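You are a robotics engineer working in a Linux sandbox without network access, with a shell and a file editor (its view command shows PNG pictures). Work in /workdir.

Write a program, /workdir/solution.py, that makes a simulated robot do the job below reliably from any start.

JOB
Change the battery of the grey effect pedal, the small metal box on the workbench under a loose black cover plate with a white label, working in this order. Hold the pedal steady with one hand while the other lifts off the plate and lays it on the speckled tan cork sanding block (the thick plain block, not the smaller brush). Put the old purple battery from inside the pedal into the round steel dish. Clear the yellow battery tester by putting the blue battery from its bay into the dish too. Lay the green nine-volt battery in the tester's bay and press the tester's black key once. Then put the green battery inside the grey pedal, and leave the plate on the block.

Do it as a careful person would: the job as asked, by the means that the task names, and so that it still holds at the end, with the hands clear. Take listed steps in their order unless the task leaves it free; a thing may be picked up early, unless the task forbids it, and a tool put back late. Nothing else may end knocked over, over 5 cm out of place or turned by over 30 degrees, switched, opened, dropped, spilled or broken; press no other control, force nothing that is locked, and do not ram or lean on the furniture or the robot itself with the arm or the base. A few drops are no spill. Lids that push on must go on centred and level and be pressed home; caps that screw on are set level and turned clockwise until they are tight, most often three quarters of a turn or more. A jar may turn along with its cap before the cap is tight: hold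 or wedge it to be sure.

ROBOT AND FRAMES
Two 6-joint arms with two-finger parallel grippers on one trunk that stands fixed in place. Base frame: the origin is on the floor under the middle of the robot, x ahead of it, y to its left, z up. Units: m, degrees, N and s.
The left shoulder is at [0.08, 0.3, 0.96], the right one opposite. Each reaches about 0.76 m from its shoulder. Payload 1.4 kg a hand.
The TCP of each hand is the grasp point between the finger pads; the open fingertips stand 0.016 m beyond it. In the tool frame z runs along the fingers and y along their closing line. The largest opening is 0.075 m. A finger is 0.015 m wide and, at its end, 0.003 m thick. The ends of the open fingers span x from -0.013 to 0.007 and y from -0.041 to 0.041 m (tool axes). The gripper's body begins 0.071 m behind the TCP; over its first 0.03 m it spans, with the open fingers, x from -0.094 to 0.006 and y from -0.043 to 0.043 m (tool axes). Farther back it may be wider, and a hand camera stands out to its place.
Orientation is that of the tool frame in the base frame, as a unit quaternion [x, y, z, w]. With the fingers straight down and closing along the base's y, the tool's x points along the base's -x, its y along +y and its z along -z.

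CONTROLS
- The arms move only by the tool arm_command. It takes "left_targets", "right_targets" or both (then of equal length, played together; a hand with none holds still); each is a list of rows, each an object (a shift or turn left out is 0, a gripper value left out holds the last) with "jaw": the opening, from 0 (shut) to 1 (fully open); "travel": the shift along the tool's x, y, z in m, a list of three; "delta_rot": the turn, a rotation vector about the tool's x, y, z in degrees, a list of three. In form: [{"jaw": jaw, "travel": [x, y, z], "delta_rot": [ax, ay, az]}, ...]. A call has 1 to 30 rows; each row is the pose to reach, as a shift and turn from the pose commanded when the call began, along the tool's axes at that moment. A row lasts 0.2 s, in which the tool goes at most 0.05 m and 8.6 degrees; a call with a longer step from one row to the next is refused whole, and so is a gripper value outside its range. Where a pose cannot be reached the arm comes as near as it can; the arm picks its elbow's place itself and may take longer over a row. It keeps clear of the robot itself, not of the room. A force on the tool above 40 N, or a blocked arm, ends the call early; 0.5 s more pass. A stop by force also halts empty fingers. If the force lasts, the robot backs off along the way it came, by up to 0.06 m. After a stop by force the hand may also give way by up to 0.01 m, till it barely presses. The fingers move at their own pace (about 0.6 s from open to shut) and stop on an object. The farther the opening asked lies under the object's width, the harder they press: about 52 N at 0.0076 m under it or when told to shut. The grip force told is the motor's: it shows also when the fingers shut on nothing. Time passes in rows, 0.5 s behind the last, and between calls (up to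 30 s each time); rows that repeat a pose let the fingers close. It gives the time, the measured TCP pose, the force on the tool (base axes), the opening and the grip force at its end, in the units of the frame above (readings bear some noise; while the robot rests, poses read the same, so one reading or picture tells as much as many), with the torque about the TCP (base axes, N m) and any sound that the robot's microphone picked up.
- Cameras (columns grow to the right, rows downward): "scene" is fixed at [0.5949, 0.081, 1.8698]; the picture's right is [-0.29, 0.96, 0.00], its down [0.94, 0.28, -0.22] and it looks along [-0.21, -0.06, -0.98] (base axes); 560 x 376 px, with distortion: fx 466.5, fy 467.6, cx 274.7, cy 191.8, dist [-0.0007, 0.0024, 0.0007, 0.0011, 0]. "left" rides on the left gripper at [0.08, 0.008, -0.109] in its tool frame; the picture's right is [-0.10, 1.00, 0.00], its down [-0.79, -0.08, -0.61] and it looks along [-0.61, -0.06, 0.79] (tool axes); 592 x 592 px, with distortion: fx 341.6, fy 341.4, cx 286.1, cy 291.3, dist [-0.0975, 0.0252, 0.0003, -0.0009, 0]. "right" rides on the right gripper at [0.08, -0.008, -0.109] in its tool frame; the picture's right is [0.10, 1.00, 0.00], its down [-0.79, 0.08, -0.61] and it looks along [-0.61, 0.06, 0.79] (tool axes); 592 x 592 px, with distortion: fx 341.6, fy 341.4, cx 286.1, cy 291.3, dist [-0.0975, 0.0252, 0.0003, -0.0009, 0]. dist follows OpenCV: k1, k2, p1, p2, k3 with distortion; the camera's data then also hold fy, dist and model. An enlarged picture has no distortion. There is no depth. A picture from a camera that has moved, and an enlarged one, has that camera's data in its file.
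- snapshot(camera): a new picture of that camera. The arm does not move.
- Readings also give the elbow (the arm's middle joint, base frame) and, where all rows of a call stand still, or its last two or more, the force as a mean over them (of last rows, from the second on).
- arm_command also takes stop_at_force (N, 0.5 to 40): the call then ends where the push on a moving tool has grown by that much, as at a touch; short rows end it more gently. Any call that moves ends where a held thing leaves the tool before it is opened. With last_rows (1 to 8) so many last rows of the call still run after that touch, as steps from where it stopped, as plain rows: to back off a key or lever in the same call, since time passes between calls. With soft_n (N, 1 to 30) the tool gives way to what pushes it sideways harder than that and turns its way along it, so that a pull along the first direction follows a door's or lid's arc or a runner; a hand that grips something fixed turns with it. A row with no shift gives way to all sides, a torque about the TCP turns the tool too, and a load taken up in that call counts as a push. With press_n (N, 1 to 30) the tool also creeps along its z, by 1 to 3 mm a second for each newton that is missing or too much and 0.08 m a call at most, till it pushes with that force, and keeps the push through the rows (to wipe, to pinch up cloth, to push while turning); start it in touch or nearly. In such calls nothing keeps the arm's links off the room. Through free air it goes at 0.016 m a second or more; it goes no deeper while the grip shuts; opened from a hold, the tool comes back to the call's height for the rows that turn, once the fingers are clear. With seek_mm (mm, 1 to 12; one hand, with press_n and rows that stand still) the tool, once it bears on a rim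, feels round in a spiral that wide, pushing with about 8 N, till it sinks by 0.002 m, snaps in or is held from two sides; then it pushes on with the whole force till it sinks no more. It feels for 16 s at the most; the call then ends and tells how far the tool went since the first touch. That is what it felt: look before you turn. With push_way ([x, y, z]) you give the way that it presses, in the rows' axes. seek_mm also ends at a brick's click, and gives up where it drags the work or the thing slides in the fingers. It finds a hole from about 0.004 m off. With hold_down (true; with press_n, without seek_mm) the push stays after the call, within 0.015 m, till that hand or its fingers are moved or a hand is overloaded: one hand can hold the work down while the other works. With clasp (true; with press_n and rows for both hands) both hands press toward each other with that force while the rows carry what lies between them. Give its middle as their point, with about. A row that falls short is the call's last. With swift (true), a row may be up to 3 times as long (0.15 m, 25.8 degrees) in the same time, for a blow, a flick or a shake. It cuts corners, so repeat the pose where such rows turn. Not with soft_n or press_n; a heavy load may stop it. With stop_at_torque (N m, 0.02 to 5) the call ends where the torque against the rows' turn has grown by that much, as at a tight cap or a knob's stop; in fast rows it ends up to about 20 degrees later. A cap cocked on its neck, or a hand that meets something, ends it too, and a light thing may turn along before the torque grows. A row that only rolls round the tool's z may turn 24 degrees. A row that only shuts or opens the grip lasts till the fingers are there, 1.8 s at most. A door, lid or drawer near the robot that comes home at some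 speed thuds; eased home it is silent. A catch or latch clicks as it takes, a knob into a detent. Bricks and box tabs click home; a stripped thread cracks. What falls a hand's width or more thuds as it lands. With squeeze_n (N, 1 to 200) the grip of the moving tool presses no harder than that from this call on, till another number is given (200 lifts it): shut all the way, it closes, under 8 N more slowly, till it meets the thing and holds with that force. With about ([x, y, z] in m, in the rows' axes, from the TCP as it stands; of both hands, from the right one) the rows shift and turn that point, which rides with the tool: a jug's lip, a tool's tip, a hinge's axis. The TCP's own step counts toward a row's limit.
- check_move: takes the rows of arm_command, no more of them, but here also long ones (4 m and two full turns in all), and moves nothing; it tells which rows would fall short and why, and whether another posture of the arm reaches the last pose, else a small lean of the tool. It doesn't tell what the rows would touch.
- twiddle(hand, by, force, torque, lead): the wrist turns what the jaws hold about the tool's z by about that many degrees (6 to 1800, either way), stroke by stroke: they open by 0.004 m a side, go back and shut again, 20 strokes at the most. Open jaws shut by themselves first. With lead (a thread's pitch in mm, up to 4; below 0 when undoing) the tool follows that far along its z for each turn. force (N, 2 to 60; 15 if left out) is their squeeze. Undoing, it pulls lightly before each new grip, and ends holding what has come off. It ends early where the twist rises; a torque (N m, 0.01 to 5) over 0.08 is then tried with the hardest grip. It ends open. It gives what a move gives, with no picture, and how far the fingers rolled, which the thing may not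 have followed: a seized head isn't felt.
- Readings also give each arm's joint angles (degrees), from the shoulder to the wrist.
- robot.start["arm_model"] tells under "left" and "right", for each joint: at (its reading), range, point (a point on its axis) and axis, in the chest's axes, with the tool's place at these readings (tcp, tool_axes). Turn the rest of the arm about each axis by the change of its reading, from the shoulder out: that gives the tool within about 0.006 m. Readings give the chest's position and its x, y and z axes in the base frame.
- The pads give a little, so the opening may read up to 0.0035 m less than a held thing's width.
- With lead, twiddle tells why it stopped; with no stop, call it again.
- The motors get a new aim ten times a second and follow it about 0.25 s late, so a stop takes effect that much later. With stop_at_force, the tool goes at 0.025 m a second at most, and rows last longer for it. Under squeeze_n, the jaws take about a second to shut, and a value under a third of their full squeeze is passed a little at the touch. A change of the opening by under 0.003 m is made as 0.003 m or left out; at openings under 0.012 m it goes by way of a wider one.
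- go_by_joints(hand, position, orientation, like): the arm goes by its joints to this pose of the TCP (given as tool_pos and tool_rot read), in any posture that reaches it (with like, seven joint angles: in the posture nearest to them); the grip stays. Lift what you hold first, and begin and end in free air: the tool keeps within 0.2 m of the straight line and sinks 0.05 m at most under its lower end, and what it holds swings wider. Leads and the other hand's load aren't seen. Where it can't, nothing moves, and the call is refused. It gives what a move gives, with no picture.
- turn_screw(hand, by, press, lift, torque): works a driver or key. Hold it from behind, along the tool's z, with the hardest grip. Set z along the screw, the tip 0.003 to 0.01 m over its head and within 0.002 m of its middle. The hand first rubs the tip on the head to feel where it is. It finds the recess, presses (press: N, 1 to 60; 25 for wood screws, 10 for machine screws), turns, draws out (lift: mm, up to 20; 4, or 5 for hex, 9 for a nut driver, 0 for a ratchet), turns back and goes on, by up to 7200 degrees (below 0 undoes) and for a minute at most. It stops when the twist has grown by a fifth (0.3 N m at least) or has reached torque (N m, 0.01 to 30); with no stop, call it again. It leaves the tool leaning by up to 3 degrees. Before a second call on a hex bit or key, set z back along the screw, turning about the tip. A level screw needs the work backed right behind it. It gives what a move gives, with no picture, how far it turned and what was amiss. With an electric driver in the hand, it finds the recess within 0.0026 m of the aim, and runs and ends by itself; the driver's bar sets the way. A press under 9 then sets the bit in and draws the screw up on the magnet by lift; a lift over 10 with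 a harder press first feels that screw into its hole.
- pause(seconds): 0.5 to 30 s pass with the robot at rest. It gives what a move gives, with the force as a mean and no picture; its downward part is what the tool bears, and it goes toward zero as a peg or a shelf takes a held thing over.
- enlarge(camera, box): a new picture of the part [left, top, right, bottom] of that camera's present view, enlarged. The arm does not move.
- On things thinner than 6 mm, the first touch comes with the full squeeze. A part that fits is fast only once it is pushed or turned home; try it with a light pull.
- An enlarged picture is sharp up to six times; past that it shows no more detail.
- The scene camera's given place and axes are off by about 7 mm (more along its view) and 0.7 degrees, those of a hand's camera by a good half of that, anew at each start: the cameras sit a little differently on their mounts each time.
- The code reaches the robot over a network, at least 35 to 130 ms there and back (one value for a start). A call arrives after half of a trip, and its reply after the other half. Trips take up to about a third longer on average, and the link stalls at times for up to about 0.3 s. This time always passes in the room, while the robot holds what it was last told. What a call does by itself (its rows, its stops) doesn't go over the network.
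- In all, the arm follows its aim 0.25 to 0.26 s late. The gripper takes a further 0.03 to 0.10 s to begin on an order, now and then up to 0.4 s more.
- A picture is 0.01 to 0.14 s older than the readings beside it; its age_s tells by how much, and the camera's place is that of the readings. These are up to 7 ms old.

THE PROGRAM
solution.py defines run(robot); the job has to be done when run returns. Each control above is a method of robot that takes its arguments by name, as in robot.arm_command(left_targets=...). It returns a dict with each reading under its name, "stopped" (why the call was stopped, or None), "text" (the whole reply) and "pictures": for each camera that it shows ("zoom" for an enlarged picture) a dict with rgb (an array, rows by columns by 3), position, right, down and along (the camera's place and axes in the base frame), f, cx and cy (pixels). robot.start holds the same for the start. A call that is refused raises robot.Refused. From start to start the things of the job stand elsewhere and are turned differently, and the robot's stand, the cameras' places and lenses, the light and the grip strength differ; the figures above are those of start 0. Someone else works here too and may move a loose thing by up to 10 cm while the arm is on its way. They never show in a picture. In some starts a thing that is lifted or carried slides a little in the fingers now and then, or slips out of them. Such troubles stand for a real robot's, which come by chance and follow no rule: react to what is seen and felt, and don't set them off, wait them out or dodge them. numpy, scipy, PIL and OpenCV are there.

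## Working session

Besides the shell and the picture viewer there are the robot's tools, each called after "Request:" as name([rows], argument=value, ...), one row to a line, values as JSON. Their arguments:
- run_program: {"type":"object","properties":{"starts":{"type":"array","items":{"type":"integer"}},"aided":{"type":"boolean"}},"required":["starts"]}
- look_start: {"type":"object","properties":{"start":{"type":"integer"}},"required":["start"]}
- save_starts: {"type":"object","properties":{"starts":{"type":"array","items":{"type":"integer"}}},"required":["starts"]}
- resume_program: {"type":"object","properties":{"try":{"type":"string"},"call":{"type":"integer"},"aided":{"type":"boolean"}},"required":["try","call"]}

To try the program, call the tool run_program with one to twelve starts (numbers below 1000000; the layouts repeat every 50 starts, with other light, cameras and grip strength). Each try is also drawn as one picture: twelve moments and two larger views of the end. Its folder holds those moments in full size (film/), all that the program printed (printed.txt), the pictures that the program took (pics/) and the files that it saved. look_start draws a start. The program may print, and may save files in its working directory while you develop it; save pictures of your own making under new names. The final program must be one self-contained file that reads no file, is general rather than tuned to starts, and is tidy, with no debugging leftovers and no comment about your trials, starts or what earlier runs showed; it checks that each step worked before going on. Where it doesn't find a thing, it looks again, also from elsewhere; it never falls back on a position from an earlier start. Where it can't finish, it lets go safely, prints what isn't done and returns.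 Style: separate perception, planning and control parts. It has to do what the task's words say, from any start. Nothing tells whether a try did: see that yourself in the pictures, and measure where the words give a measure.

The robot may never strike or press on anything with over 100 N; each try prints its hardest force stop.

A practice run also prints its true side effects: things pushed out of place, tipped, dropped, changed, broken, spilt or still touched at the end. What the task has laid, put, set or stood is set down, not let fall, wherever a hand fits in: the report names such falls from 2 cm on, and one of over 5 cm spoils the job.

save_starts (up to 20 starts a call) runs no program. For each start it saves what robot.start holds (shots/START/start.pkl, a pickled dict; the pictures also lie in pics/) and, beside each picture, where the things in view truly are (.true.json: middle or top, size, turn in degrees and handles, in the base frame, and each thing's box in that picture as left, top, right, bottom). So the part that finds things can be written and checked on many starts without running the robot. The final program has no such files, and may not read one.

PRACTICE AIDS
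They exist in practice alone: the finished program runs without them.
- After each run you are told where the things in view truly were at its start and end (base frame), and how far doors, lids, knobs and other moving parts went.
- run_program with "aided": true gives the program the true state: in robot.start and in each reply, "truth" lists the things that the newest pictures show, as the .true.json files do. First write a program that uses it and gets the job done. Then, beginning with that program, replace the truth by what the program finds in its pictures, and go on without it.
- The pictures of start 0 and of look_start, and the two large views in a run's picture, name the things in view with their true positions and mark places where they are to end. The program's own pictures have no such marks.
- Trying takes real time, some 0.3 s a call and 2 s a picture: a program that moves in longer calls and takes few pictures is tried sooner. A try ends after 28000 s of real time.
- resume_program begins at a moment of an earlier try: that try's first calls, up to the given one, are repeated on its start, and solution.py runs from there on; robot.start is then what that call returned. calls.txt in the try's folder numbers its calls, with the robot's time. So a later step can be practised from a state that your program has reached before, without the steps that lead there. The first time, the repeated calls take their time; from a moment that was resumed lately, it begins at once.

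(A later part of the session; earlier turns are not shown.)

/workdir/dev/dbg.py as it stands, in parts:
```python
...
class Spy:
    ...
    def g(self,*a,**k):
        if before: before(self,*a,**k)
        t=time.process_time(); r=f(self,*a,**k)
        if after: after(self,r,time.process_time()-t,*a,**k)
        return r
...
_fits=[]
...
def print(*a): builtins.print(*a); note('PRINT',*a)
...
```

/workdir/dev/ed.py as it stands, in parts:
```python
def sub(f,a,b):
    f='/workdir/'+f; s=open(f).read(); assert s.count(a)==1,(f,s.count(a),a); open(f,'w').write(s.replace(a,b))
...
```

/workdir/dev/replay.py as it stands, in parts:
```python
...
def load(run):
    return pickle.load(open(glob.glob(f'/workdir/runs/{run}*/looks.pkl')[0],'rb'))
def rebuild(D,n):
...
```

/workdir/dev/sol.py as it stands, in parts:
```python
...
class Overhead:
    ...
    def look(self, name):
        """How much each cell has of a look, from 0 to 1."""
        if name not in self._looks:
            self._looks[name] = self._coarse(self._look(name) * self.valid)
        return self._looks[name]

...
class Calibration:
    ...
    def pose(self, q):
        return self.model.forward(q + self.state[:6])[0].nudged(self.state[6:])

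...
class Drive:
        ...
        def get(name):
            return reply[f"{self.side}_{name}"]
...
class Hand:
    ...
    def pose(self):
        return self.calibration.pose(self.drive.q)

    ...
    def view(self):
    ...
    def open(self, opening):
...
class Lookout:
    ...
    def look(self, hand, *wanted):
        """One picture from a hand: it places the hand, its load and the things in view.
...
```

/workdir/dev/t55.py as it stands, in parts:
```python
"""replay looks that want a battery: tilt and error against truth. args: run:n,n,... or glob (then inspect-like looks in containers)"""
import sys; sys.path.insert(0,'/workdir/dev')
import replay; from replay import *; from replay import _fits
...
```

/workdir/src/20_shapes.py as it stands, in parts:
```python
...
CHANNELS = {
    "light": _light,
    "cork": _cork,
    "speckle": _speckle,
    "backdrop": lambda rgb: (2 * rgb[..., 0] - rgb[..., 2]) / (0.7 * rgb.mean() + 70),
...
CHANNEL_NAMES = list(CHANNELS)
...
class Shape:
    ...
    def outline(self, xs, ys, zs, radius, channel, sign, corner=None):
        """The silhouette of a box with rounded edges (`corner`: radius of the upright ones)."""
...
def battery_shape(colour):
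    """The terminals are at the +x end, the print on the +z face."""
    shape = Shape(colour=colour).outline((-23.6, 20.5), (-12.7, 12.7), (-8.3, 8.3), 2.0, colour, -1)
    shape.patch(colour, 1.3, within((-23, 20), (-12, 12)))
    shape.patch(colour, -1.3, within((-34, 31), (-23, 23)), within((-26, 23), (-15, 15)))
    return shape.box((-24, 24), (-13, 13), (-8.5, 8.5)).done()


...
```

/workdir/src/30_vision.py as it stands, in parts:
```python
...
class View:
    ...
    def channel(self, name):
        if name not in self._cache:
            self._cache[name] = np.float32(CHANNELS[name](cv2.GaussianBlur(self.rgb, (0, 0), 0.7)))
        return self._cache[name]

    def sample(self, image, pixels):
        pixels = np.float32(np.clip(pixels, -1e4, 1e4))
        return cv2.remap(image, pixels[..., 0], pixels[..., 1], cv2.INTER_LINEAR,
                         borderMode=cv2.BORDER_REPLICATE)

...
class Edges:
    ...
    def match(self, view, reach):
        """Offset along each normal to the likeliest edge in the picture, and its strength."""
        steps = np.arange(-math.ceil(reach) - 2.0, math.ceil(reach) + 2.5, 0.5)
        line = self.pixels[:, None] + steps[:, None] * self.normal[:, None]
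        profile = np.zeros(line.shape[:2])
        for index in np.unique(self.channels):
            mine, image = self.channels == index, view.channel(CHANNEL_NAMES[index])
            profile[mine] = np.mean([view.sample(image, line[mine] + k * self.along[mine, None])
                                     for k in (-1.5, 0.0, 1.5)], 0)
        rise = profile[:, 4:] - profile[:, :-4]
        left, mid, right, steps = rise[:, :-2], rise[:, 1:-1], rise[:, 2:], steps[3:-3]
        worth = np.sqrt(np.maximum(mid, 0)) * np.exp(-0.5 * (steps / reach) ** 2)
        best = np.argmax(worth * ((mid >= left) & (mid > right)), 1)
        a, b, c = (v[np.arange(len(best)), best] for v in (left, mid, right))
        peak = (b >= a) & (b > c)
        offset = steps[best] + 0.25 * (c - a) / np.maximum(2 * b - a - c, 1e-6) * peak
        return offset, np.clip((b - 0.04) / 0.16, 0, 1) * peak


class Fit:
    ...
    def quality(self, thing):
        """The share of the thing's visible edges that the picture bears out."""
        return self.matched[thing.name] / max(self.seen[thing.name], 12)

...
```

```bash
cd /workdir; python - <<'E'
import sys; sys.path.insert(0,'/workdir/dev')
from ed import *
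sub('src/30_vision.py',"""        return offset, np.clip((b - 0.04) / 0.16, 0, 1) * peak
""","""        tinted = self.channels >= CHANNEL_NAMES.index("green")
        if tinted.any():
            # In a blurred picture, colour spills from the brighter side of an edge to the darker.
            beside = self.pixels[:, None] + (offset[:, None, None] + [[-2], [2]]) * self.normal[:, None]
            outside, inside = view.sample(view.channel("log light"), beside).T
            offset = offset + 1.5 * (inside - outside) * tinted
        return offset, np.clip((b - 0.04) / 0.16, 0, 1) * peak
""")
sub('src/20_shapes.py','''    "light": _light,
''','''    "light": _light,
    "log light": lambda rgb: np.log(rgb.sum(-1) + 45),
''')
sub('src/20_shapes.py',"outline((-23.6, 20.5), (-12.7, 12.7), (-8.3, 8.3), 2.0, colour, -1)","outline((-24, 20.9), (-12.9, 12.9), (-8.6, 8.6), 2.0, colour, -1)")
E
dev/build.sh dev/dbg.py
export QUIET=1 OMP_NUM_THREADS=1
(timeout 560 python dev/t55.py '025*' > /tmp/a.txt 2>&1 &) ; timeout 560 python dev/t55.py 028_start51:193,204,207,211,213,217,226,228,232,244,252,256,258,260,265 '028*' | cut -c1-400; cut -c1-400 /tmp/a.txt
```

```text
028_start51 193 gre seen [ 0.5 -0.9  0.8] tilt 21/21 trust 0.86 8.2s
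028_start51 204 gre seen [ 0.3 -1.   0.7] tilt 21/21 trust 0.87 1.0s
028_start51 207 gre seen [ 1.8 -0.3 -2.3] tilt 29/21 trust 0.94 6.8s
028_start51 211 gre seen [ 1.9 -0.3 -0.8] tilt 20/21 trust 0.85 5.4s
028_start51 213 gre seen [ 2.6 -0.5 -2.4] tilt 28/21 trust 0.97 2.4s
028_start51 217 gre seen [ 1.5 -0.4 -0.4] tilt 19/21 trust 0.92 2.2s
028_start51 226 gre seen [ 2.  -0.4 -0.8] tilt 19/21 trust 0.87 0.9s
028_start51 228 gre seen [ 2.7  0.  -0.9] tilt 19/21 trust 0.80 5.8s
028_start51 232 gre seen [ 2.1 -0.2 -0.9] tilt 19/21 trust 0.91 1.0s
028_start51 244 gre seen [ 2.3  0.1 -0.9] tilt 19/21 trust 0.83 5.3s
028_start51 252 gre seen [ 2.4 -0.  -1. ] tilt 19/21 trust 0.76 5.8s
028_start51 256 gre seen [ 2.2 -0.3 -1. ] tilt 19/21 trust 0.85 5.1s
028_start51 258 gre seen [ 2.2  0.2 -1. ] tilt 19/21 trust 0.89 1.8s
028_start51 260 gre seen [ 2.4  0.1 -1. ] tilt 20/21 trust 0.74 5.3s
028_start51 265 gre seen [ 2.5  0.3 -0.9] tilt 20/21 trust 0.72 6.4s
028_start12 p95:80 p126:91 [ 1.2 -0.3 -1.4] 8/0 b129:98 b183:74 g232:95 g256:96 g274:92
028_start31 p69:81 p100:85 b103:97 b144:92 g171:97 g182:97 g200:98
028_start35 p71:96 p105:77 b108:97 b148:84 g186:97 g197:96 g219:90
028_start39 p94:99 p123:79 b126:97 b187:74 g214:99 g226:98 g249:98
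028_start4 p62:97 p82:99 b84:97 b128:65 b135:65 g164:96 g173:94 g198:91
028_start50 p60:80 p86:69 b89:97 b136:81 g172:99 g189:98 g213:98
028_start51 p79:95 [0.7 3.5 0.5] 0/0 p126:89 b129:96 b168:92 g193:86 [ 0.5 -0.9  0.8] 21/21 g204:87 [ 0.4 -0.9  0.7] 21/21 g211:85 [ 1.7 -0.4 -0.5] 19/21 g217:86 [ 3.2  1.3 -4.5] 0/21 g226:87 [ 0.5 -1.   0.8] 21/21 g232:85 [ 3.2  1.4 -4.5] 0/21 g244:83 [ 0.7 -0.7  0.6] 21/21 g250:72 [ 3.2  1.4 -4.5] 0/21 g256:84 [ 1.4 -0.6 -0.2] 20/21 g270:86 [ 3.1  1.  -4.5] 0/21
028_start53 p83:82 p103:90 b106:98 b150:79 g184:97 g197:99 g221:97
028_start56 p58:82 p74:91 p89:96 p131:87 b134:96 b178:90 g210:98 g231:98 g256:96
025_start12 p82:81 p113:84 [-5.1  0.6  5.2] 10/0 b116:98 b131:98 b151:86 g202:96 g213:97 g236:97
025_start31 p77:81 p110:78 b113:96 b152:80 g176:97 g187:97 g213:98
025_start32 p62:98 p90:77 b93:99 b132:89 g179:99 g190:98 g212:93
025_start33 p72:82 p106:89 b109:98 b148:79 [ 4.5  0.3 -3.9] 12/0 g189:98 g198:98 g231:98
025_start35 p61:94 p87:71 b90:98 b143:84 g171:92 g180:94 g226:97
025_start37 p58:97 p95:80 b98:99 b138:88 g175:92 [ 3.2 -0.3 -3.5] 0/8 g184:92 [ 3.4  0.1 -3.4] 0/8 g210:97 p214:76 g216:79
025_start39 p103:98 p132:81 b135:99 b193:71 g214:98 g227:99 g249:90
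025_start4 p90:92 p118:83 b121:99 b178:72 g212:97 g221:94 g242:91
```

```bash
cd /workdir; cat dev/t54.py; head -3 dev/t48.py dev/t49.py dev/t50.py | cut -c1-200
```

```text
"""leak of batteries as believed after each look"""
import sys; sys.path.insert(0,'/workdir/dev')
from replay import *; from replay import _fits
P=builtins.print; out=[]
for f in sorted(sum([glob.glob(f'/workdir/runs/{g}/looks.pkl') for g in sys.argv[1:]],[])):
    D=pickle.load(open(f,'rb')); Ls=[l for l in D['looks'] if 'n' in l]; o=[]
    for a,b in zip(Ls,Ls[1:]):
        if a['kind']!='look' or not a['wanted'] or 'batt' not in a['wanted'][0]: continue
        _fits.clear(); job,L,by=rebuild(D,a['n']); h=getattr(job.crew,a['side']); h.calibration.state=b['hands'][a['side']]['state']
        for k,p in a['after']: by[k].pose=p and Pose(*p)
        t=by[a['wanted'][0]]
        if t.pose is None or t.pose.p[2]<0.895: continue
        fit=Fit(h.view(),spread(0,0),[(t,t.doubt)],job.scene.standing(t)+job.crew.screens(h)).refine((2,1.5)); c,l=fit.colouring(t)
        out.append((a['truth'][t.name]['tilt']>5,l))
        if l>0.05 or out[-1][0]: o.append(f"{t.name[:3]}{a['n']} q{fit.quality(t):.2f}/{fit.seen[t.name]} c{c:.2f} l{l:.2f} tilt {np.degrees(np.arccos(abs(t.pose.R[2,2]))):.0f}/{a['truth'][t.name]['tilt']}")
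    if o: P(f.split('/')[3],'; '.join(o))
out=np.array(out); P(len(out),np.percentile(out[out[:,0]==0,1],[50,90,99,100])*100)
==> dev/t48.py <==
"""error of the held battery relative to the anchor at the last look before release"""
import pickle,glob,sys,numpy as np
np.set_printoptions(suppress=True,precision=1,linewidth=200)

==> dev/t49.py <==
"""free fit of the held battery's distance, against a reference from the tester/pedal fit"""
import sys; sys.path.insert(0,'/workdir/dev')
from replay import *

==> dev/t50.py <==
"""battery outline candidates: bias of the free fit for held batteries and lying ones"""
import sys; sys.path.insert(0,'/workdir/dev')
from replay import *
```

```bash
cd /workdir; cat dev/t49.py; cat > dev/t61.py <<'E'
"""replay looks with a held battery near tester/pedal: error of the held battery relative to that anchor (new code vs logged)"""
import sys; sys.path.insert(0,'/workdir/dev')
from replay import *; from replay import _fits
P=builtins.print; E=[]
for f in sorted(sum([glob.glob(f'/workdir/runs/{g}/looks.pkl') for g in sys.argv[1:]],[])):
    D=pickle.load(open(f,'rb')); o=[]
    for l in D['looks']:
        if not(l.get('n') and l['kind']=='look' and l['wanted'] and l['wanted'][0] in('tester','pedal') and l['hands'][l['side']]['load']=='green battery'): continue
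        _fits.clear(); job,L,by=rebuild(D,l['n']); os.chdir('/tmp/rp'); h=getattr(job.crew,L['side']); a=by[l['wanted'][0]]; g=by['green battery']; T=l['truth']
        if a not in job.lookout.look(h,a): continue
        q=[x for x in _fits if x.things[0].name==g.name][0].quality(g)
        true=np.array(T[g.name]['centre'])-T[a.name]['centre']; old=dict(l['after'])
        e1=(g.pose.p-a.pose.p-true)*1e3; e0=(old[g.name][0]-old[a.name][0]-true)*1e3
        E.append(np.r_[e0,e1,q]); o.append((a.name[:3],l['n'],e0,e1,q))
    P(f.split('/')[3],' '.join(f'{a}{n} {e0}->{e1} q{q:.2f}' for (a,n,e0,e1,q),nx in zip(o,o[1:]+[('',)]) if nx[0]!=a))
E=np.array(E); np.set_printoptions(precision=2); P(len(E),'mean',E.mean(0),'sd',E.std(0),'max',np.abs(E).max(0))
E
export QUIET=1 OMP_NUM_THREADS=1
(timeout 560 python dev/t61.py '025*' > /tmp/a.txt 2>&1 &) ; timeout 560 python dev/t61.py '028*' | cut -c1-400; sleep 10; cut -c1-400 /tmp/a.txt
```

```text
"""free fit of the held battery's distance, against a reference from the tester/pedal fit"""
import sys; sys.path.insert(0,'/workdir/dev')
from replay import *
import io,contextlib
out=[]
for f in sorted(sum([glob.glob(f'/workdir/runs/{g}/looks.pkl') for g in sys.argv[1:]],[])):
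    D=pickle.load(open(f,'rb')); Ls=[l for l in D['looks'] if 'n' in l]; first=True; res=[]
    for a,b in zip(Ls,Ls[1:]):
        if a['kind']!='look': continue
        ld=a['hands'][a['side']]['load']
        if not(ld and 'batt' in ld and a['wanted'] and a['wanted'][0] in('tester','pedal')): continue
        job,L,by=rebuild(D,a['n']); h=getattr(job.crew,a['side']); h.calibration.state=b['hands'][a['side']]['state']
        h.grip=Pose(*(b['hands'][a['side']]['grip'] or a['hands'][a['side']]['grip']))
        A=dict(a['after']); w=a['wanted'][0]; T=a['truth']
        true=np.array(T[ld]['centre'])+A[w][0]-T[w]['centre']
        view=h.view(); load=h.load.at(Pose(*A[ld])); los=unit(load.pose.p-view.pose.p)
        cov=spread(1.2*MM,1.5); cov[:3,:3]+=np.outer(los,los)*(6*MM)**2
        fit=Fit(view,spread(0,0),[(load,cov)],job.scene.standing()).refine()
        res.append([(load.pose.p-true)@los*1e3,(fit.pose_of(load).p-true)@los*1e3,math.sqrt(los@fit.covariance(load)[:3,:3]@los)*1e3,fit.quality(load)*100])
        if not b['hands'][a['side']]['load']:
            ends=abs(h.grip.R[0,1])>.7; r=np.array(res); res=[]
            print(f.split('/')[3],a['n'],w[:3],'ends' if ends else 'side','belief',r[:,0],'free',r[:,1],'sd %.1f q %.0f'%tuple(r[:,2:].mean(0)))
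            out.append([ends,*r.mean(0)])
out=np.array(out)
for e in(0,1): o=out[out[:,0]==e]; print('ends' if e else 'side',len(o),o.mean(0)[1:],o.std(0)[1:],np.corrcoef(o[:,1],o[:,2])[0,1])
028_start12 tes227 [ 0.   0.8 -0.4]->[ 0.1 -0.1  0.1] q0.97 ped269 [ 0.2  2.5 -0.8]->[ 0.1  1.1 -0.2] q0.79
028_start31 tes166 [ 1.4 -0.5  0.7]->[ 1.5 -0.6  1. ] q0.91 ped195 [0.3 0.3 0.5]->[0.4 0.5 0.4] q0.84
028_start35 tes181 [ 0.1 -1.2 -2. ]->[ 0.  -1.3 -1.6] q0.95 ped214 [ 3.9  0.  -1.3]->[ 2.8 -0.  -0.8] q0.86
028_start39 tes209 [-0.6  0.4  0.7]->[-0.2 -1.5  1.4] q0.97 ped244 [ 0.1 -0.3 -0.6]->[-0.2 -0.3 -0.2] q0.97
028_start4 tes159 [1.1 0.8 0.4]->[1.4 0.5 0.5] q0.94 ped193 [ 1.1 -0.4 -0.8]->[ 1.5 -0.4 -0.9] q0.95
028_start50 tes167 [ 1.  -1.5 -3.3]->[ 0.8 -1.6 -2.2] q0.99 ped208 [ 0.7 -0.7 -0.5]->[ 0.5 -0.7 -0.5] q0.79
028_start51 tes188 [ 5.5  0.1 -2.1]->[ 5.1  0.  -1.7] q0.83
028_start53 tes179 [ 1.7 -0.4  0.1]->[ 2.3 -0.7  0.1] q0.92 ped216 [-0.2 -0.3  0.8]->[ 0.5 -0.1  0.6] q0.78
028_start56 tes205 [ 1.6 -0.6  0.2]->[ 1.8 -0.6  0.5] q0.90 ped251 [ 3.2 -0.4 -0.6]->[ 2.4 -0.5 -0.3] q0.84
52 mean [ 1.35 -0.25 -0.74  1.2  -0.47 -0.41  0.89] sd [1.57 0.99 1.18 1.28 0.7  0.92 0.08] max [5.55 2.72 3.87 5.07 2.59 2.64 0.99]
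025_start12 tes197 [-0.5  0.8 -0.7]->[-0.4 -0.4 -0.8] q0.97 ped231 [ 0.7  2.8 -1. ]->[ 0.7  2.  -0.5] q0.79
025_start31 tes171 [ 2.5 -0.3  0.4]->[ 2.2 -0.4  0.8] q0.95 ped208 [-0. -0.  0.]->[ 0.4 -0.  -0.1] q0.77
025_start32 tes174 [1.7 0.8 0.3]->[1.7 0.7 0.5] q0.96 ped207 [ 0.4 -0.   0.3]->[ 0.4 -0.3  0.4] q0.96
025_start33 tes184 [ 2.6 -0.5 -0.7]->[ 1.8 -0.7  0.3] q0.99 ped226 [ 1.3 -0.  -1. ]->[ 1.3  0.  -0.8] q0.85
025_start35 tes166 [ 1.  -1.6 -1.8]->[ 0.9 -1.6 -1.3] q0.97 ped216 [ 2.8 -0.  -1. ]->[ 2.6 -0.1 -0.9] q0.91
025_start37 tes169 [-0.   2.2 -0.9]->[0.1 0.  0.2] q0.91 ped205 [ 0.9  0.8 -0.5]->[ 0.5  0.1 -0.3] q0.91
025_start39 tes209 [ 0.1  1.6 -0.9]->[ 0.5 -1.1  0. ] q0.92 ped244 [ 0.9  1.  -1.2]->[ 1.2  1.7 -1.5] q0.93
025_start4 tes207 [1.5 0.7 0.6]->[1.7 0.6 0.6] q0.93 ped237 [ 1.3 -0.5 -0.2]->[ 1.8 -0.6 -0.4] q0.89
56 mean [ 1.27  0.43 -0.64  1.15  0.06 -0.33  0.9 ] sd [1.21 1.24 0.78 1.03 0.94 0.65 0.06] max [3.79 3.6  3.05 2.78 2.9  2.29 0.99]
```

```bash
cd /workdir; cat > dev/t62.py <<'E'
"""green battery in the bay after placing: true and believed offsets in the tester's frame"""
import pickle,glob,sys,numpy as np
np.set_printoptions(suppress=True,precision=1,linewidth=200)
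for f in sorted(sum([glob.glob(f'/workdir/runs/{g}/looks.pkl') for g in sys.argv[1:]],[])):
    D=pickle.load(open(f,'rb'))
    for l in D['looks']:
        if l.get('n') and l['kind']=='look' and l['wanted']==['green battery']:
            T=l['truth']; g,t=T['green nine-volt battery' if 0 else 'green battery'],T['tester']; d=np.array(g['centre'])-t['centre']
            if np.linalg.norm(d[:2])<0.05:
                A=dict(l['after']); p,R=A['tester']; b=(A['green battery'][0]-p)@R
                print(f.split('/')[3][4:],d@R*1e3,b*1e3,'yaw %.0f tilt'%((g['yaw']-t['yaw']+180)%360-180),g['tilt']); break
E
python dev/t62.py '019*' '020*' '021*' '025*' '028*' | awk '{printf "%s  ||  ", $0; if(NR%2==0) print ""}'
```

```text
start15 [-26.9 -13.1   9. ] [-27.1 -13.2   9.4] yaw 0 tilt 0  ||  start16 [-27.1 -15.8   9. ] [-26.9 -15.7   9.4] yaw -1 tilt 0  ||  
start17 [-22.9 -16.1  13. ] [-23.5 -13.8   9.5] yaw -1 tilt 8  ||  start18 [-28.1 -18.9   9. ] [-28.  -17.4   9.5] yaw 1 tilt 0  ||  
start19 [-25.1 -16.8   9. ] [-25.5 -16.9   9.5] yaw 1 tilt 0  ||  start20 [-26.9 -15.1   9. ] [-26.6 -15.3   9.4] yaw 0 tilt 0  ||  
start21 [-26.2 -13.6   9. ] [-25.4 -13.2   9.4] yaw 1 tilt 0  ||  start7 [-25.9 -17.1   9. ] [-26.1 -16.4   9.4] yaw 0 tilt 0  ||  
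start22 [-30.9 -17.1   9. ] [-29.8 -16.8   9.5] yaw 0 tilt 0  ||  start23 [-26. -19.   9.] [-26.1 -18.1   9.5] yaw 0 tilt 0  ||  
start24 [-28.  -16.1   9. ] [-27.8 -15.6   9.4] yaw -1 tilt 0  ||  start25 [-26.7 -19.4   9. ] [-27.1 -18.6   9.5] yaw -1 tilt 0  ||  
start26 [-23.9 -19.2   9. ] [-23.5 -18.    9.5] yaw 0 tilt 0  ||  start27 [-25.8 -16.3   9. ] [-26.1 -16.1   9.4] yaw 0 tilt 0  ||  
start28 [-27.1 -12.8   9. ] [-27.9 -12.5   9.4] yaw 0 tilt 0  ||  start29 [-29.  -15.9   9. ] [-28.3 -14.6   9.4] yaw -1 tilt 0  ||  
start30 [-24.  -12.9   9. ] [-23.5 -12.3   9.4] yaw 0 tilt 0  ||  start31 [-25. -17.   9.] [-25.5 -16.1   9.4] yaw -2 tilt 0  ||  
start32 [-26.2 -20.8   9. ] [-27.2 -19.3   9.5] yaw 0 tilt 0  ||  start33 [-28.2 -19.8   9. ] [-27.8 -18.7   9.5] yaw -1 tilt 0  ||  
start34 [-24.1 -17.9   9. ] [-23.6 -17.3   9.5] yaw 0 tilt 0  ||  start35 [-28. -18.   9.] [-27.8 -16.1   9.4] yaw -1 tilt 0  ||  
start36 [-23.9 -17.1   9. ] [-23.6 -15.6   9.4] yaw 1 tilt 0  ||  start37 [-24.2 -16.7   9. ] [-23.1 -16.8   9.5] yaw 0 tilt 0  ||  
start38 [-28.3 -15.4   9. ] [-27.2 -15.    9.4] yaw 0 tilt 0  ||  start12 [-25.1 -15.8   9. ] [-25.1 -15.4   9.4] yaw 0 tilt 0  ||  
start31 [-26.9 -17.1   9. ] [-27.  -15.1   9.4] yaw 0 tilt 0  ||  start32 [-23.7 -20.4   9. ] [-24.6 -18.4   9.5] yaw 0 tilt 0  ||  
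start33 [-27.9 -21.1   9. ] [-27.3 -19.5   9.5] yaw 0 tilt 0  ||  start35 [-27.5 -15.1   9. ] [-28.  -14.7   9.4] yaw 1 tilt 0  ||  
start37 [-23.3 -16.6  13. ] [-23.  -13.3   9.5] yaw -2 tilt 8  ||  start39 [-30.9 -12.7   9. ] [-30.1 -12.7   9.3] yaw 0 tilt 0  ||  
start4 [-25.8 -18.3   9. ] [-26.1 -17.6   9.5] yaw 1 tilt 0  ||  start12 [-25.9 -16.2   9. ] [-26.  -15.    9.4] yaw 0 tilt 0  ||  
start31 [-25.1 -18.9   9. ] [-26.2 -17.6   9.5] yaw 1 tilt 0  ||  start35 [-28.9 -17.1   9. ] [-28.2 -16.7   9.5] yaw 3 tilt 0  ||  
start39 [-24.1 -16.9   9. ] [-23.8 -16.9   9.5] yaw 0 tilt 0  ||  start4 [-27. -18.   9.] [-27.6 -17.4   9.5] yaw 0 tilt 0  ||  
start50 [-27.9 -17.2   9. ] [-27.5 -16.8   9.5] yaw -1 tilt 0  ||  start51 [-25.9 -23.1  14. ] [-27.5 -19.6   9.5] yaw 3 tilt 21  ||  
start53 [-25. -22.   9.] [-25.8 -19.5   9.5] yaw 0 tilt 0  ||  start56 [-28.8 -16.4   9. ] [-27.5 -15.3   9.4] yaw 1 tilt 0  ||  
```

Request:
run_program(starts=[51,53,39,57,58,59,60,61,63,64], aided=true)

```text
start 51: the program ran to its end; ended at 448 s after 198 calls; force stops 0; side effects: none; picture: runs/029_start51/film.png
truly, at the start (base frame, m): grey effect pedal middle [0.52, 0.03, 0.904], turned 0.0 degrees; pedal base plate middle [0.495, 0.036, 0.929], turned 0.0 degrees; sanding block middle [0.443, 0.144, 0.895], turned -88.0 degrees; old nine-volt battery middle [0.548, 0.029, 0.904], turned -90.0 degrees; steel parts dish middle [0.599, 0.186, 0.901], turned 175.0 degrees; blue nine-volt battery middle [0.552, -0.125, 0.902], turned -90.0 degrees; green nine-volt battery middle [0.444, -0.04, 0.888], turned 23.0 degrees; tester bay top [0.552, -0.123, 0.894], turned -90.0 degrees; battery test key middle [0.552, -0.185, 0.909], slid to -0.0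 (shut 0.0, open 0.002); battery tester middle [0.57, -0.15, 0.893], turned -90.0 degrees; grey pedal jack middle [0.496, -0.009, 0.902], turned to 0.0 degrees (shut 0.0, open 8.0); top bench drawer middle [0.585, -0.57, 0.76], slid to 0.0 (shut 0.0, open 0.36); pot holding block middle [0.725, 0.355, 0.895], turned -90.0 degrees; volume pot middle [0.725, 0.37, 0.903], turned -90.0 degrees; desoldering wick middle [0.741, 0.214, 0.884], turned -20.0 degrees; red plectrum middle [0.714, 0.145, 0.881], turned -60.0 degrees
truly, at the end (base frame, m): grey effect pedal middle [0.52, 0.031, 0.904], turned 0.0 degrees; pedal base plate middle [0.443, 0.142, 0.911], turned -89.0 degrees; sanding block middle [0.443, 0.144, 0.895], turned -88.0 degrees; old nine-volt battery middle [0.587, 0.167, 0.902], turned -29.0 degrees; steel parts dish middle [0.599, 0.186, 0.901], turned 175.0 degrees; blue nine-volt battery middle [0.617, 0.202, 0.902], turned -31.0 degrees; green nine-volt battery middle [0.548, 0.032, 0.904], turned -89.0 degrees; tester bay top [0.554, -0.125, 0.894], turned -90.0 degrees; battery test key middle [0.554, -0.186, 0.909], slid to -0.0 (shut 0.0, open 0.002); battery tester middle [0.572, -0.151, 0.893], turned -90.0 degrees; grey pedal jack middle [0.496, -0.008, 0.902], turned to 0.0 degrees (shut 0.0, open 8.0)
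truly, parts that move: battery test key slides from 0 (shut) to 2 (open) mm: -0 at the start, -0 to 2 on the way, -0 at the end; grey pedal jack turns from 0 (shut) to 8 (open) degrees: 0 at the start, 0 to 0 on the way, 0 at the end; top bench drawer slides from 0 (shut) to 360 (open) mm: 0 at the start, 0 to 0 on the way, 0 at the end
The battery is changed.
real time 760

start 53: the program ran to its end; ended at 428 s after 199 calls; force stops 0; side effects: none; picture: runs/029_start53/film.png
truly, at the start (base frame, m): grey effect pedal middle [0.52, 0.03, 0.904], turned 0.0 degrees; pedal base plate middle [0.495, 0.036, 0.929], turned 0.0 degrees; sanding block middle [0.474, 0.165, 0.895], turned -94.0 degrees; old nine-volt battery middle [0.548, 0.029, 0.904], turned -90.0 degrees; steel parts dish middle [0.6, 0.2, 0.901], turned -90.0 degrees; blue nine-volt battery middle [0.552, -0.125, 0.902], turned -90.0 degrees; green nine-volt battery middle [0.423, -0.05, 0.888], turned -5.0 degrees; tester bay top [0.552, -0.123, 0.894], turned -90.0 degrees; battery test key middle [0.552, -0.185, 0.909], slid to -0.0 (shut 0.0, open 0.002); battery tester middle [0.57, -0.15, 0.893], turned -90.0 degrees; top bench drawer middle [0.585, -0.57, 0.76], slid to 0.0 (shut 0.0, open 0.36); desoldering wick middle [0.741, 0.214, 0.884], turned -20.0 degrees; red plectrum middle [0.714, 0.145, 0.881], turned -60.0 degrees; spare guitar neck middle [0.728, -0.409, 0.89], turned -90.0 degrees; blue plectrum middle [0.71, 0.109, 0.881], turned 10.0 degrees
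truly, at the end (base frame, m): grey effect pedal middle [0.521, 0.031, 0.904], turned 0.0 degrees; pedal base plate middle [0.474, 0.17, 0.911], turned -94.0 degrees; sanding block middle [0.474, 0.165, 0.895], turned -94.0 degrees; old nine-volt battery middle [0.605, 0.172, 0.902], turned 1.0 degrees; steel parts dish middle [0.6, 0.2, 0.901], turned -90.0 degrees; blue nine-volt battery middle [0.586, 0.217, 0.902], turned 30.0 degrees; green nine-volt battery middle [0.55, 0.032, 0.904], turned -90.0 degrees; tester bay top [0.557, -0.119, 0.894], turned -91.0 degrees; battery test key middle [0.555, -0.18, 0.909], slid to -0.0 (shut 0.0, open 0.002); battery tester middle [0.574, -0.146, 0.893], turned -91.0 degrees; grey pedal jack middle [0.497, -0.007, 0.902], turned to 0.0 degrees (shut 0.0, open 8.0)
truly, parts that move: battery test key slides from 0 (shut) to 2 (open) mm: -0 at the start, -0 to 2 on the way, -0 at the end; top bench drawer slides from 0 (shut) to 360 (open) mm: 0 at the start, 0 to 0 on the way, 0 at the end; grey pedal jack turns from 0 (shut) to 8 (open) degrees: 0 at the start, 0 to 0 on the way, 0 at the end
The battery is changed.
real time 704

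start 39: the program ran to its end; ended at 513 s after 198 calls; force stops 0; side effects: nine volt is still touched; picture: runs/029_start39/film.png
truly, at the start (base frame, m): grey effect pedal middle [0.52, -0.07, 0.904], turned 0.0 degrees; pedal base plate middle [0.495, -0.064, 0.929], turned 0.0 degrees; sanding block middle [0.44, 0.051, 0.895], turned 75.0 degrees; old nine-volt battery middle [0.548, -0.071, 0.904], turned -90.0 degrees; steel parts dish middle [0.6, 0.1, 0.901], turned -90.0 degrees; blue nine-volt battery middle [0.552, -0.225, 0.902], turned -90.0 degrees; green nine-volt battery middle [0.475, -0.144, 0.888], turned 179.0 degrees; tester bay top [0.552, -0.223, 0.894], turned -90.0 degrees; battery test key middle [0.552, -0.285, 0.909], slid to -0.0 (shut 0.0, open 0.002); battery tester middle [0.57, -0.25, 0.893], turned -90.0 degrees; grey pedal jack middle [0.496, -0.109, 0.902], turned to 0.0 degrees (shut 0.0, open 8.0); volume pot middle [0.725, 0.27, 0.903], turned -90.0 degrees; pot holding block middle [0.725, 0.255, 0.895], turned -90.0 degrees; red hookup wire middle [0.725, 0.238, 0.908], turned -90.0 degrees
truly, at the end (base frame, m): grey effect pedal middle [0.52, -0.07, 0.904], turned 0.0 degrees; pedal base plate middle [0.442, 0.047, 0.911], turned -104.0 degrees; sanding block middle [0.44, 0.051, 0.895], turned 75.0 degrees; old nine-volt battery middle [0.589, 0.089, 0.902], turned -151.0 degrees; steel parts dish middle [0.6, 0.1, 0.901], turned -90.0 degrees; blue nine-volt battery middle [0.586, 0.118, 0.902], turned -150.0 degrees; green nine-volt battery middle [0.266, -0.351, 1.042], turned 179.0 degrees; tester bay top [0.553, -0.225, 0.894], turned -90.0 degrees; battery test key middle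 [0.553, -0.286, 0.909], slid to -0.0 (shut 0.0, open 0.002); battery tester middle [0.571, -0.251, 0.893], turned -90.0 degrees; grey pedal jack middle [0.496, -0.109, 0.902], turned to 0.0 degrees (shut 0.0, open 8.0)
truly, parts that move: battery test key slides from 0 (shut) to 2 (open) mm: -0 at the start, -0 to -0 on the way, -0 at the end; grey pedal jack turns from 0 (shut) to 8 (open) degrees: 0 at the start, 0 to 0 on the way, 0 at the end
Stopping: no hand can take the green battery to the tester.
Not done: test the green battery; put the green battery into the pedal; check the result
real time 816

start 57: the program ran to its end; ended at 359 s after 192 calls; force stops 0; side effects: none; picture: runs/029_start57/film.png
truly, at the start (base frame, m): grey effect pedal middle [0.47, -0.02, 0.904], turned 0.0 degrees; pedal base plate middle [0.445, -0.014, 0.929], turned 0.0 degrees; sanding block middle [0.398, 0.261, 0.895], turned 146.0 degrees; old nine-volt battery middle [0.498, -0.021, 0.904], turned -90.0 degrees; steel parts dish middle [0.55, 0.15, 0.901], turned -90.0 degrees; blue nine-volt battery middle [0.502, -0.175, 0.902], turned -90.0 degrees; green nine-volt battery middle [0.425, -0.187, 0.888], turned -85.0 degrees; tester bay top [0.502, -0.173, 0.894], turned -90.0 degrees; battery test key middle [0.502, -0.235, 0.909], slid to -0.0 (shut 0.0, open 0.002); battery tester middle [0.52, -0.2, 0.893], turned -90.0 degrees; grey pedal jack middle [0.446, -0.059, 0.902], turned to 0.0 degrees (shut 0.0, open 8.0); desoldering wick middle [0.691, 0.164, 0.884], turned -20.0 degrees; red plectrum middle [0.664, 0.095, 0.881], turned -60.0 degrees; blue plectrum middle [0.66, 0.059, 0.881], turned 10.0 degrees; top bench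 drawer middle [0.535, -0.62, 0.76], slid to 0.0 (shut 0.0, open 0.36); spare guitar neck middle [0.678, -0.459, 0.89], turned -90.0 degrees
truly, at the end (base frame, m): grey effect pedal middle [0.47, -0.02, 0.904], turned 0.0 degrees; pedal base plate middle [0.401, 0.261, 0.911], turned -34.0 degrees; old nine-volt battery middle [0.573, 0.134, 0.902], turned 30.0 degrees; steel parts dish middle [0.55, 0.15, 0.901], turned -90.0 degrees; blue nine-volt battery middle [0.534, 0.171, 0.902], turned -58.0 degrees; green nine-volt battery middle [0.503, -0.021, 0.904], turned -90.0 degrees; tester bay top [0.505, -0.175, 0.894], turned -90.0 degrees; battery test key middle [0.504, -0.237, 0.909], slid to -0.0 (shut 0.0, open 0.002); battery tester middle [0.522, -0.202, 0.893], turned -90.0 degrees; grey pedal jack middle [0.446, -0.059, 0.902], turned to 0.0 degrees (shut 0.0, open 8.0); volume pot middle [0.675, 0.32, 0.903], turned -90.0 degrees; pot holding block middle [0.675, 0.305, 0.895], turned -90.0 degrees; red hookup wire middle [0.675, 0.288, 0.908], turned -90.0 degrees
truly, parts that move: battery test key slides from 0 (shut) to 2 (open) mm: -0 at the start, -0 to 2 on the way, -0 at the end; grey pedal jack turns from 0 (shut) to 8 (open) degrees: 0 at the start, 0 to 0 on the way, 0 at the end; top bench drawer slides from 0 (shut) to 360 (open) mm: 0 at the start, 0 to 0 on the way, 0 at the end
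The battery is changed.
real time 589

start 58: the program ran to its end; ended at 387 s after 195 calls; force stops 0; side effects: none; picture: runs/029_start58/film.png
truly, at the start (base frame, m): grey effect pedal middle [0.52, -0.02, 0.904], turned 0.0 degrees; pedal base plate middle [0.495, -0.014, 0.929], turned 0.0 degrees; sanding block middle [0.445, 0.239, 0.895], turned -123.0 degrees; old nine-volt battery middle [0.548, -0.021, 0.904], turned -90.0 degrees; steel parts dish middle [0.6, 0.15, 0.901], turned -90.0 degrees; blue nine-volt battery middle [0.552, -0.175, 0.902], turned -90.0 degrees; green nine-volt battery middle [0.463, -0.112, 0.888], turned 157.0 degrees; tester bay top [0.552, -0.173, 0.894], turned -90.0 degrees; battery test key middle [0.552, -0.235, 0.909], slid to -0.0 (shut 0.0, open 0.002); battery tester middle [0.57, -0.2, 0.893], turned -90.0 degrees; grey pedal jack middle [0.496, -0.059, 0.902], turned to 0.0 degrees (shut 0.0, open 8.0); pot holding block middle [0.725, 0.305, 0.895], turned -90.0 degrees; volume pot middle [0.725, 0.32, 0.903], turned -90.0 degrees; red hookup wire middle [0.725, 0.288, 0.908], turned -90.0 degrees; desoldering wick middle [0.741, 0.164, 0.884], turned -20.0 degrees; top bench drawer middle [0.585, -0.62, 0.76], slid to 0.0 (shut 0.0, open 0.36)
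truly, at the end (base frame, m): grey effect pedal middle [0.522, -0.017, 0.904], turned 1.0 degrees; pedal base plate middle [0.448, 0.241, 0.911], turned 58.0 degrees; sanding block middle [0.445, 0.239, 0.895], turned -123.0 degrees; old nine-volt battery middle [0.608, 0.124, 0.902], turned 0.0 degrees; steel parts dish middle [0.6, 0.15, 0.901], turned -90.0 degrees; blue nine-volt battery middle [0.585, 0.169, 0.902], turned 0.0 degrees; green nine-volt battery middle [0.553, -0.015, 0.904], turned -90.0 degrees; tester bay top [0.556, -0.172, 0.894], turned -90.0 degrees; battery test key middle [0.555, -0.233, 0.909], slid to -0.0 (shut 0.0, open 0.002); battery tester middle [0.573, -0.198, 0.893], turned -90.0 degrees; grey pedal jack middle [0.499, -0.057, 0.902], turned to 0.0 degrees (shut 0.0, open 8.0)
truly, parts that move: battery test key slides from 0 (shut) to 2 (open) mm: -0 at the start, -0 to 2 on the way, -0 at the end; grey pedal jack turns from 0 (shut) to 8 (open) degrees: 0 at the start, 0 to 0 on the way, 0 at the end; top bench drawer slides from 0 (shut) to 360 (open) mm: 0 at the start, 0 to 0 on the way, 0 at the end
The battery is changed.
real time 621

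start 59: the program ran to its end; ended at 469 s after 227 calls; force stops 0; side effects: none; picture: runs/029_start59/film.png
truly, at the start (base frame, m): grey effect pedal middle [0.47, -0.02, 0.904], turned 0.0 degrees; pedal base plate middle [0.445, -0.014, 0.929], turned 0.0 degrees; sanding block middle [0.381, 0.161, 0.895], turned -52.0 degrees; old nine-volt battery middle [0.498, -0.021, 0.904], turned -90.0 degrees; steel parts dish middle [0.54, 0.135, 0.901], turned 3.0 degrees; blue nine-volt battery middle [0.502, -0.175, 0.902], turned -90.0 degrees; green nine-volt battery middle [0.427, -0.134, 0.888], turned -3.0 degrees; tester bay top [0.502, -0.173, 0.894], turned -90.0 degrees; battery test key middle [0.502, -0.235, 0.909], slid to -0.0 (shut 0.0, open 0.002); battery tester middle [0.52, -0.2, 0.893], turned -90.0 degrees; desoldering wick middle [0.691, 0.164, 0.884], turned -20.0 degrees; scorched soldering board middle [0.715, 0.315, 0.883], turned -90.0 degrees; red plectrum middle [0.664, 0.095, 0.881], turned -60.0 degrees; top bench drawer middle [0.535, -0.62, 0.76], slid to 0.0 (shut 0.0, open 0.36); spare guitar neck middle [0.678, -0.459, 0.89], turned -90.0 degrees; blue plectrum middle [0.66, 0.059, 0.881], turned 10.0 degrees
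truly, at the end (base frame, m): grey effect pedal middle [0.471, -0.02, 0.904], turned 0.0 degrees; pedal base plate middle [0.384, 0.161, 0.911], turned -52.0 degrees; old nine-volt battery middle [0.525, 0.115, 0.902], turned -30.0 degrees; steel parts dish middle [0.54, 0.135, 0.901], turned 3.0 degrees; blue nine-volt battery middle [0.559, 0.155, 0.907], turned 121.0 degrees; green nine-volt battery middle [0.5, -0.022, 0.904], turned -90.0 degrees; tester bay top [0.507, -0.171, 0.894], turned -84.0 degrees; battery test key middle [0.513, -0.232, 0.909], slid to -0.0 (shut 0.0, open 0.002); battery tester middle [0.527, -0.195, 0.893], turned -84.0 degrees; grey pedal jack middle [0.447, -0.059, 0.902], turned to 0.0 degrees (shut 0.0, open 8.0); volume pot middle [0.675, 0.32, 0.903], turned -90.0 degrees; pot holding block middle [0.675, 0.305, 0.895], turned -90.0 degrees; red hookup wire middle [0.675, 0.288, 0.908], turned -90.0 degrees
truly, parts that move: battery test key slides from 0 (shut) to 2 (open) mm: -0 at the start, -0 to 2 on the way, -0 at the end; top bench drawer slides from 0 (shut) to 360 (open) mm: 0 at the start, 0 to 0 on the way, 0 at the end; grey pedal jack turns from 0 (shut) to 8 (open) degrees: 0 at the start, 0 to 0 on the way, 0 at the end
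Trying again: the blue battery slipped out of the right hand.
Trying again: the blue battery slipped out of the right hand.
Trying again: the blue battery slipped out of the right hand.
The battery is changed.
real time 749

start 60: the program ran to its end; ended at 427 s after 195 calls; force stops 0; side effects: none; picture: runs/029_start60/film.png
truly, at the start (base frame, m): grey effect pedal middle [0.47, -0.02, 0.904], turned 0.0 degrees; pedal base plate middle [0.445, -0.014, 0.929], turned 0.0 degrees; sanding block middle [0.375, 0.134, 0.895], turned -88.0 degrees; old nine-volt battery middle [0.498, -0.021, 0.904], turned -90.0 degrees; steel parts dish middle [0.55, 0.15, 0.901], turned -90.0 degrees; blue nine-volt battery middle [0.502, -0.175, 0.902], turned -90.0 degrees; green nine-volt battery middle [0.44, -0.134, 0.888], turned -47.0 degrees; tester bay top [0.502, -0.173, 0.894], turned -90.0 degrees; battery test key middle [0.502, -0.235, 0.909], slid to -0.0 (shut 0.0, open 0.002); battery tester middle [0.52, -0.2, 0.893], turned -90.0 degrees; grey pedal jack middle [0.446, -0.059, 0.902], turned to 0.0 degrees (shut 0.0, open 8.0); pot holding block middle [0.675, 0.305, 0.895], turned -90.0 degrees; volume pot middle [0.675, 0.32, 0.903], turned -90.0 degrees; red hookup wire middle [0.675, 0.288, 0.908], turned -90.0 degrees; desoldering wick middle [0.691, 0.164, 0.884], turned -20.0 degrees; scorched soldering board middle [0.715, 0.315, 0.883], turned -90.0 degrees
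truly, at the end (base frame, m): grey effect pedal middle [0.47, -0.02, 0.904], turned 0.0 degrees; pedal base plate middle [0.376, 0.133, 0.911], turned -88.0 degrees; sanding block middle [0.375, 0.134, 0.895], turned -87.0 degrees; old nine-volt battery middle [0.535, 0.131, 0.902], turned -30.0 degrees; steel parts dish middle [0.55, 0.15, 0.901], turned -90.0 degrees; blue nine-volt battery middle [0.57, 0.166, 0.902], turned -30.0 degrees; green nine-volt battery middle [0.502, -0.018, 0.904], turned -89.0 degrees; tester bay top [0.5, -0.172, 0.894], turned -89.0 degrees; battery test key middle [0.5, -0.234, 0.909], slid to -0.0 (shut 0.0, open 0.002); battery tester middle [0.518, -0.199, 0.893], turned -89.0 degrees; grey pedal jack middle [0.446, -0.059, 0.902], turned to 0.0 degrees (shut 0.0, open 8.0); volume pot middle [0.675, 0.32, 0.903], turned -90.0 degrees; pot holding block middle [0.675, 0.305, 0.895], turned -90.0 degrees; red hookup wire middle [0.675, 0.288, 0.908], turned -90.0 degrees
truly, parts that move: battery test key slides from 0 (shut) to 2 (open) mm: -0 at the start, -0 to 2 on the way, -0 at the end; grey pedal jack turns from 0 (shut) to 8 (open) degrees: 0 at the start, 0 to 0 on the way, 0 at the end; top bench drawer slides from 0 (shut) to 360 (open) mm: 0 at the start, 0 to 0 on the way, 0 at the end
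The battery is changed.
real time 736

start 61: the program ran to its end; ended at 414 s after 213 calls; force stops 0; side effects: none; picture: runs/029_start61/film.png
truly, at the start (base frame, m): grey effect pedal middle [0.52, 0.03, 0.904], turned 0.0 degrees; pedal base plate middle [0.495, 0.036, 0.929], turned 0.0 degrees; sanding block middle [0.445, 0.181, 0.895], turned 4.0 degrees; old nine-volt battery middle [0.548, 0.029, 0.904], turned -90.0 degrees; steel parts dish middle [0.6, 0.2, 0.901], turned -90.0 degrees; blue nine-volt battery middle [0.552, -0.125, 0.902], turned -90.0 degrees; green nine-volt battery middle [0.443, -0.059, 0.888], turned -170.0 degrees; tester bay top [0.552, -0.123, 0.894], turned -90.0 degrees; battery test key middle [0.552, -0.185, 0.909], slid to -0.0 (shut 0.0, open 0.002); battery tester middle [0.57, -0.15, 0.893], turned -90.0 degrees; top bench drawer middle [0.585, -0.57, 0.76], slid to 0.0 (shut 0.0, open 0.36); pot holding block middle [0.725, 0.355, 0.895], turned -90.0 degrees; red hookup wire middle [0.725, 0.338, 0.908], turned -90.0 degrees; volume pot middle [0.725, 0.37, 0.903], turned -90.0 degrees; desoldering wick middle [0.741, 0.214, 0.884], turned -20.0 degrees; red plectrum middle [0.714, 0.145, 0.881], turned -60.0 degrees
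truly, at the end (base frame, m): grey effect pedal middle [0.521, 0.03, 0.904], turned 0.0 degrees; pedal base plate middle [0.45, 0.18, 0.911], turned 5.0 degrees; sanding block middle [0.445, 0.181, 0.895], turned 4.0 degrees; old nine-volt battery middle [0.606, 0.172, 0.902], turned 0.0 degrees; steel parts dish middle [0.6, 0.2, 0.901], turned -90.0 degrees; blue nine-volt battery middle [0.601, 0.226, 0.902], turned 1.0 degrees; green nine-volt battery middle [0.553, 0.03, 0.904], turned -90.0 degrees; tester bay top [0.556, -0.122, 0.894], turned -90.0 degrees; battery test key middle [0.556, -0.184, 0.909], slid to -0.0 (shut 0.0, open 0.002); battery tester middle [0.574, -0.149, 0.893], turned -90.0 degrees; grey pedal jack middle [0.497, -0.009, 0.902], turned to -0.0 degrees (shut 0.0, open 8.0)
truly, parts that move: battery test key slides from 0 (shut) to 2 (open) mm: -0 at the start, -0 to 2 on the way, -0 at the end; top bench drawer slides from 0 (shut) to 360 (open) mm: 0 at the start, 0 to 0 on the way, 0 at the end; grey pedal jack turns from 0 (shut) to 8 (open) degrees: 0 at the start, 0 to 0 on the way, -0 at the end
The battery is changed.
real time 682

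start 63: the program ran to its end; ended at 358 s after 171 calls; force stops 0; side effects: none; picture: runs/029_start63/film.png
truly, at the start (base frame, m): grey effect pedal middle [0.42, 0.03, 0.904], turned 0.0 degrees; pedal base plate middle [0.395, 0.036, 0.929], turned 0.0 degrees; sanding block middle [0.324, 0.187, 0.895], turned -92.0 degrees; old nine-volt battery middle [0.448, 0.029, 0.904], turned -90.0 degrees; steel parts dish middle [0.5, 0.2, 0.901], turned -90.0 degrees; blue nine-volt battery middle [0.452, -0.125, 0.902], turned -90.0 degrees; green nine-volt battery middle [0.322, -0.113, 0.888], turned 103.0 degrees; tester bay top [0.452, -0.123, 0.894], turned -90.0 degrees; battery test key middle [0.452, -0.185, 0.909], slid to -0.0 (shut 0.0, open 0.002); volume pot middle [0.625, 0.37, 0.903], turned -90.0 degrees; pot holding block middle [0.625, 0.355, 0.895], turned -90.0 degrees; desoldering wick middle [0.641, 0.214, 0.884], turned -20.0 degrees; red plectrum middle [0.614, 0.145, 0.881], turned -60.0 degrees; top bench drawer middle [0.485, -0.57, 0.76], slid to 0.0 (shut 0.0, open 0.36); blue plectrum middle [0.61, 0.109, 0.881], turned 10.0 degrees; scorched soldering board middle [0.665, 0.365, 0.883], turned -90.0 degrees
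truly, at the end (base frame, m): grey effect pedal middle [0.421, 0.03, 0.904], turned 0.0 degrees; pedal base plate middle [0.324, 0.19, 0.911], turned -92.0 degrees; sanding block middle [0.324, 0.187, 0.895], turned -92.0 degrees; old nine-volt battery middle [0.52, 0.181, 0.902], turned 29.0 degrees; steel parts dish middle [0.5, 0.2, 0.901], turned -90.0 degrees; blue nine-volt battery middle [0.488, 0.219, 0.902], turned 30.0 degrees; green nine-volt battery middle [0.454, 0.03, 0.904], turned -90.0 degrees; tester bay top [0.452, -0.123, 0.894], turned -92.0 degrees; battery test key middle [0.45, -0.184, 0.909], slid to -0.0 (shut 0.0, open 0.002); battery tester middle [0.469, -0.15, 0.893], turned -92.0 degrees; volume pot middle [0.625, 0.37, 0.903], turned -90.0 degrees; red hookup wire middle [0.625, 0.338, 0.908], turned -90.0 degrees; grey pedal jack middle [0.397, -0.008, 0.902], turned to 0.0 degrees (shut 0.0, open 8.0); pot holding block middle [0.625, 0.355, 0.895], turned -90.0 degrees; spare guitar neck middle [0.628, -0.409, 0.89], turned -90.0 degrees; desoldering wick middle [0.641, 0.214, 0.884], turned -20.0 degrees
truly, parts that move: battery test key slides from 0 (shut) to 2 (open) mm: -0 at the start, -0 to 2 on the way, -0 at the end; top bench drawer slides from 0 (shut) to 360 (open) mm: 0 at the start, 0 to 0 on the way, 0 at the end; grey pedal jack turns from 0 (shut) to 8 (open) degrees: 0 at the start, 0 to 0 on the way, 0 at the end
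The battery is changed.
real time 587

start 64: the program ran to its end; ended at 456 s after 206 calls; force stops 0; side effects: none; picture: runs/029_start64/film.png
truly, at the start (base frame, m): grey effect pedal middle [0.52, -0.02, 0.904], turned 0.0 degrees; pedal base plate middle [0.495, -0.014, 0.929], turned 0.0 degrees; sanding block middle [0.452, 0.178, 0.895], turned 52.0 degrees; old nine-volt battery middle [0.548, -0.021, 0.904], turned -90.0 degrees; steel parts dish middle [0.6, 0.15, 0.901], turned -90.0 degrees; blue nine-volt battery middle [0.552, -0.175, 0.902], turned -90.0 degrees; green nine-volt battery middle [0.432, -0.122, 0.888], turned 123.0 degrees; tester bay top [0.552, -0.173, 0.894], turned -90.0 degrees; battery test key middle [0.552, -0.235, 0.909], slid to -0.0 (shut 0.0, open 0.002); battery tester middle [0.57, -0.2, 0.893], turned -90.0 degrees; grey pedal jack middle [0.496, -0.059, 0.902], turned to 0.0 degrees (shut 0.0, open 8.0); pot holding block middle [0.725, 0.305, 0.895], turned -90.0 degrees; desoldering wick middle [0.741, 0.164, 0.884], turned -20.0 degrees; top bench drawer middle [0.585, -0.62, 0.76], slid to 0.0 (shut 0.0, open 0.36)
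truly, at the end (base frame, m): grey effect pedal middle [0.521, -0.019, 0.904], turned 1.0 degrees; pedal base plate middle [0.455, 0.18, 0.911], turned 51.0 degrees; old nine-volt battery middle [0.608, 0.122, 0.902], turned -1.0 degrees; steel parts dish middle [0.6, 0.15, 0.901], turned -90.0 degrees; blue nine-volt battery middle [0.585, 0.167, 0.907], turned 0.0 degrees; green nine-volt battery middle [0.555, -0.017, 0.904], turned -90.0 degrees; tester bay top [0.554, -0.175, 0.894], turned -90.0 degrees; battery test key middle [0.554, -0.236, 0.909], slid to -0.0 (shut 0.0, open 0.002); battery tester middle [0.571, -0.201, 0.893], turned -90.0 degrees; grey pedal jack middle [0.497, -0.058, 0.902], turned to -0.0 degrees (shut 0.0, open 8.0)
truly, parts that move: battery test key slides from 0 (shut) to 2 (open) mm: -0 at the start, -0 to 2 on the way, -0 at the end; grey pedal jack turns from 0 (shut) to 8 (open) degrees: 0 at the start, 0 to 0 on the way, -0 at the end; top bench drawer slides from 0 (shut) to 360 (open) mm: 0 at the start, 0 to 0 on the way, 0 at the end
Trying again: the blue battery slipped out of the left hand.
The battery is changed.
real time 744
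```

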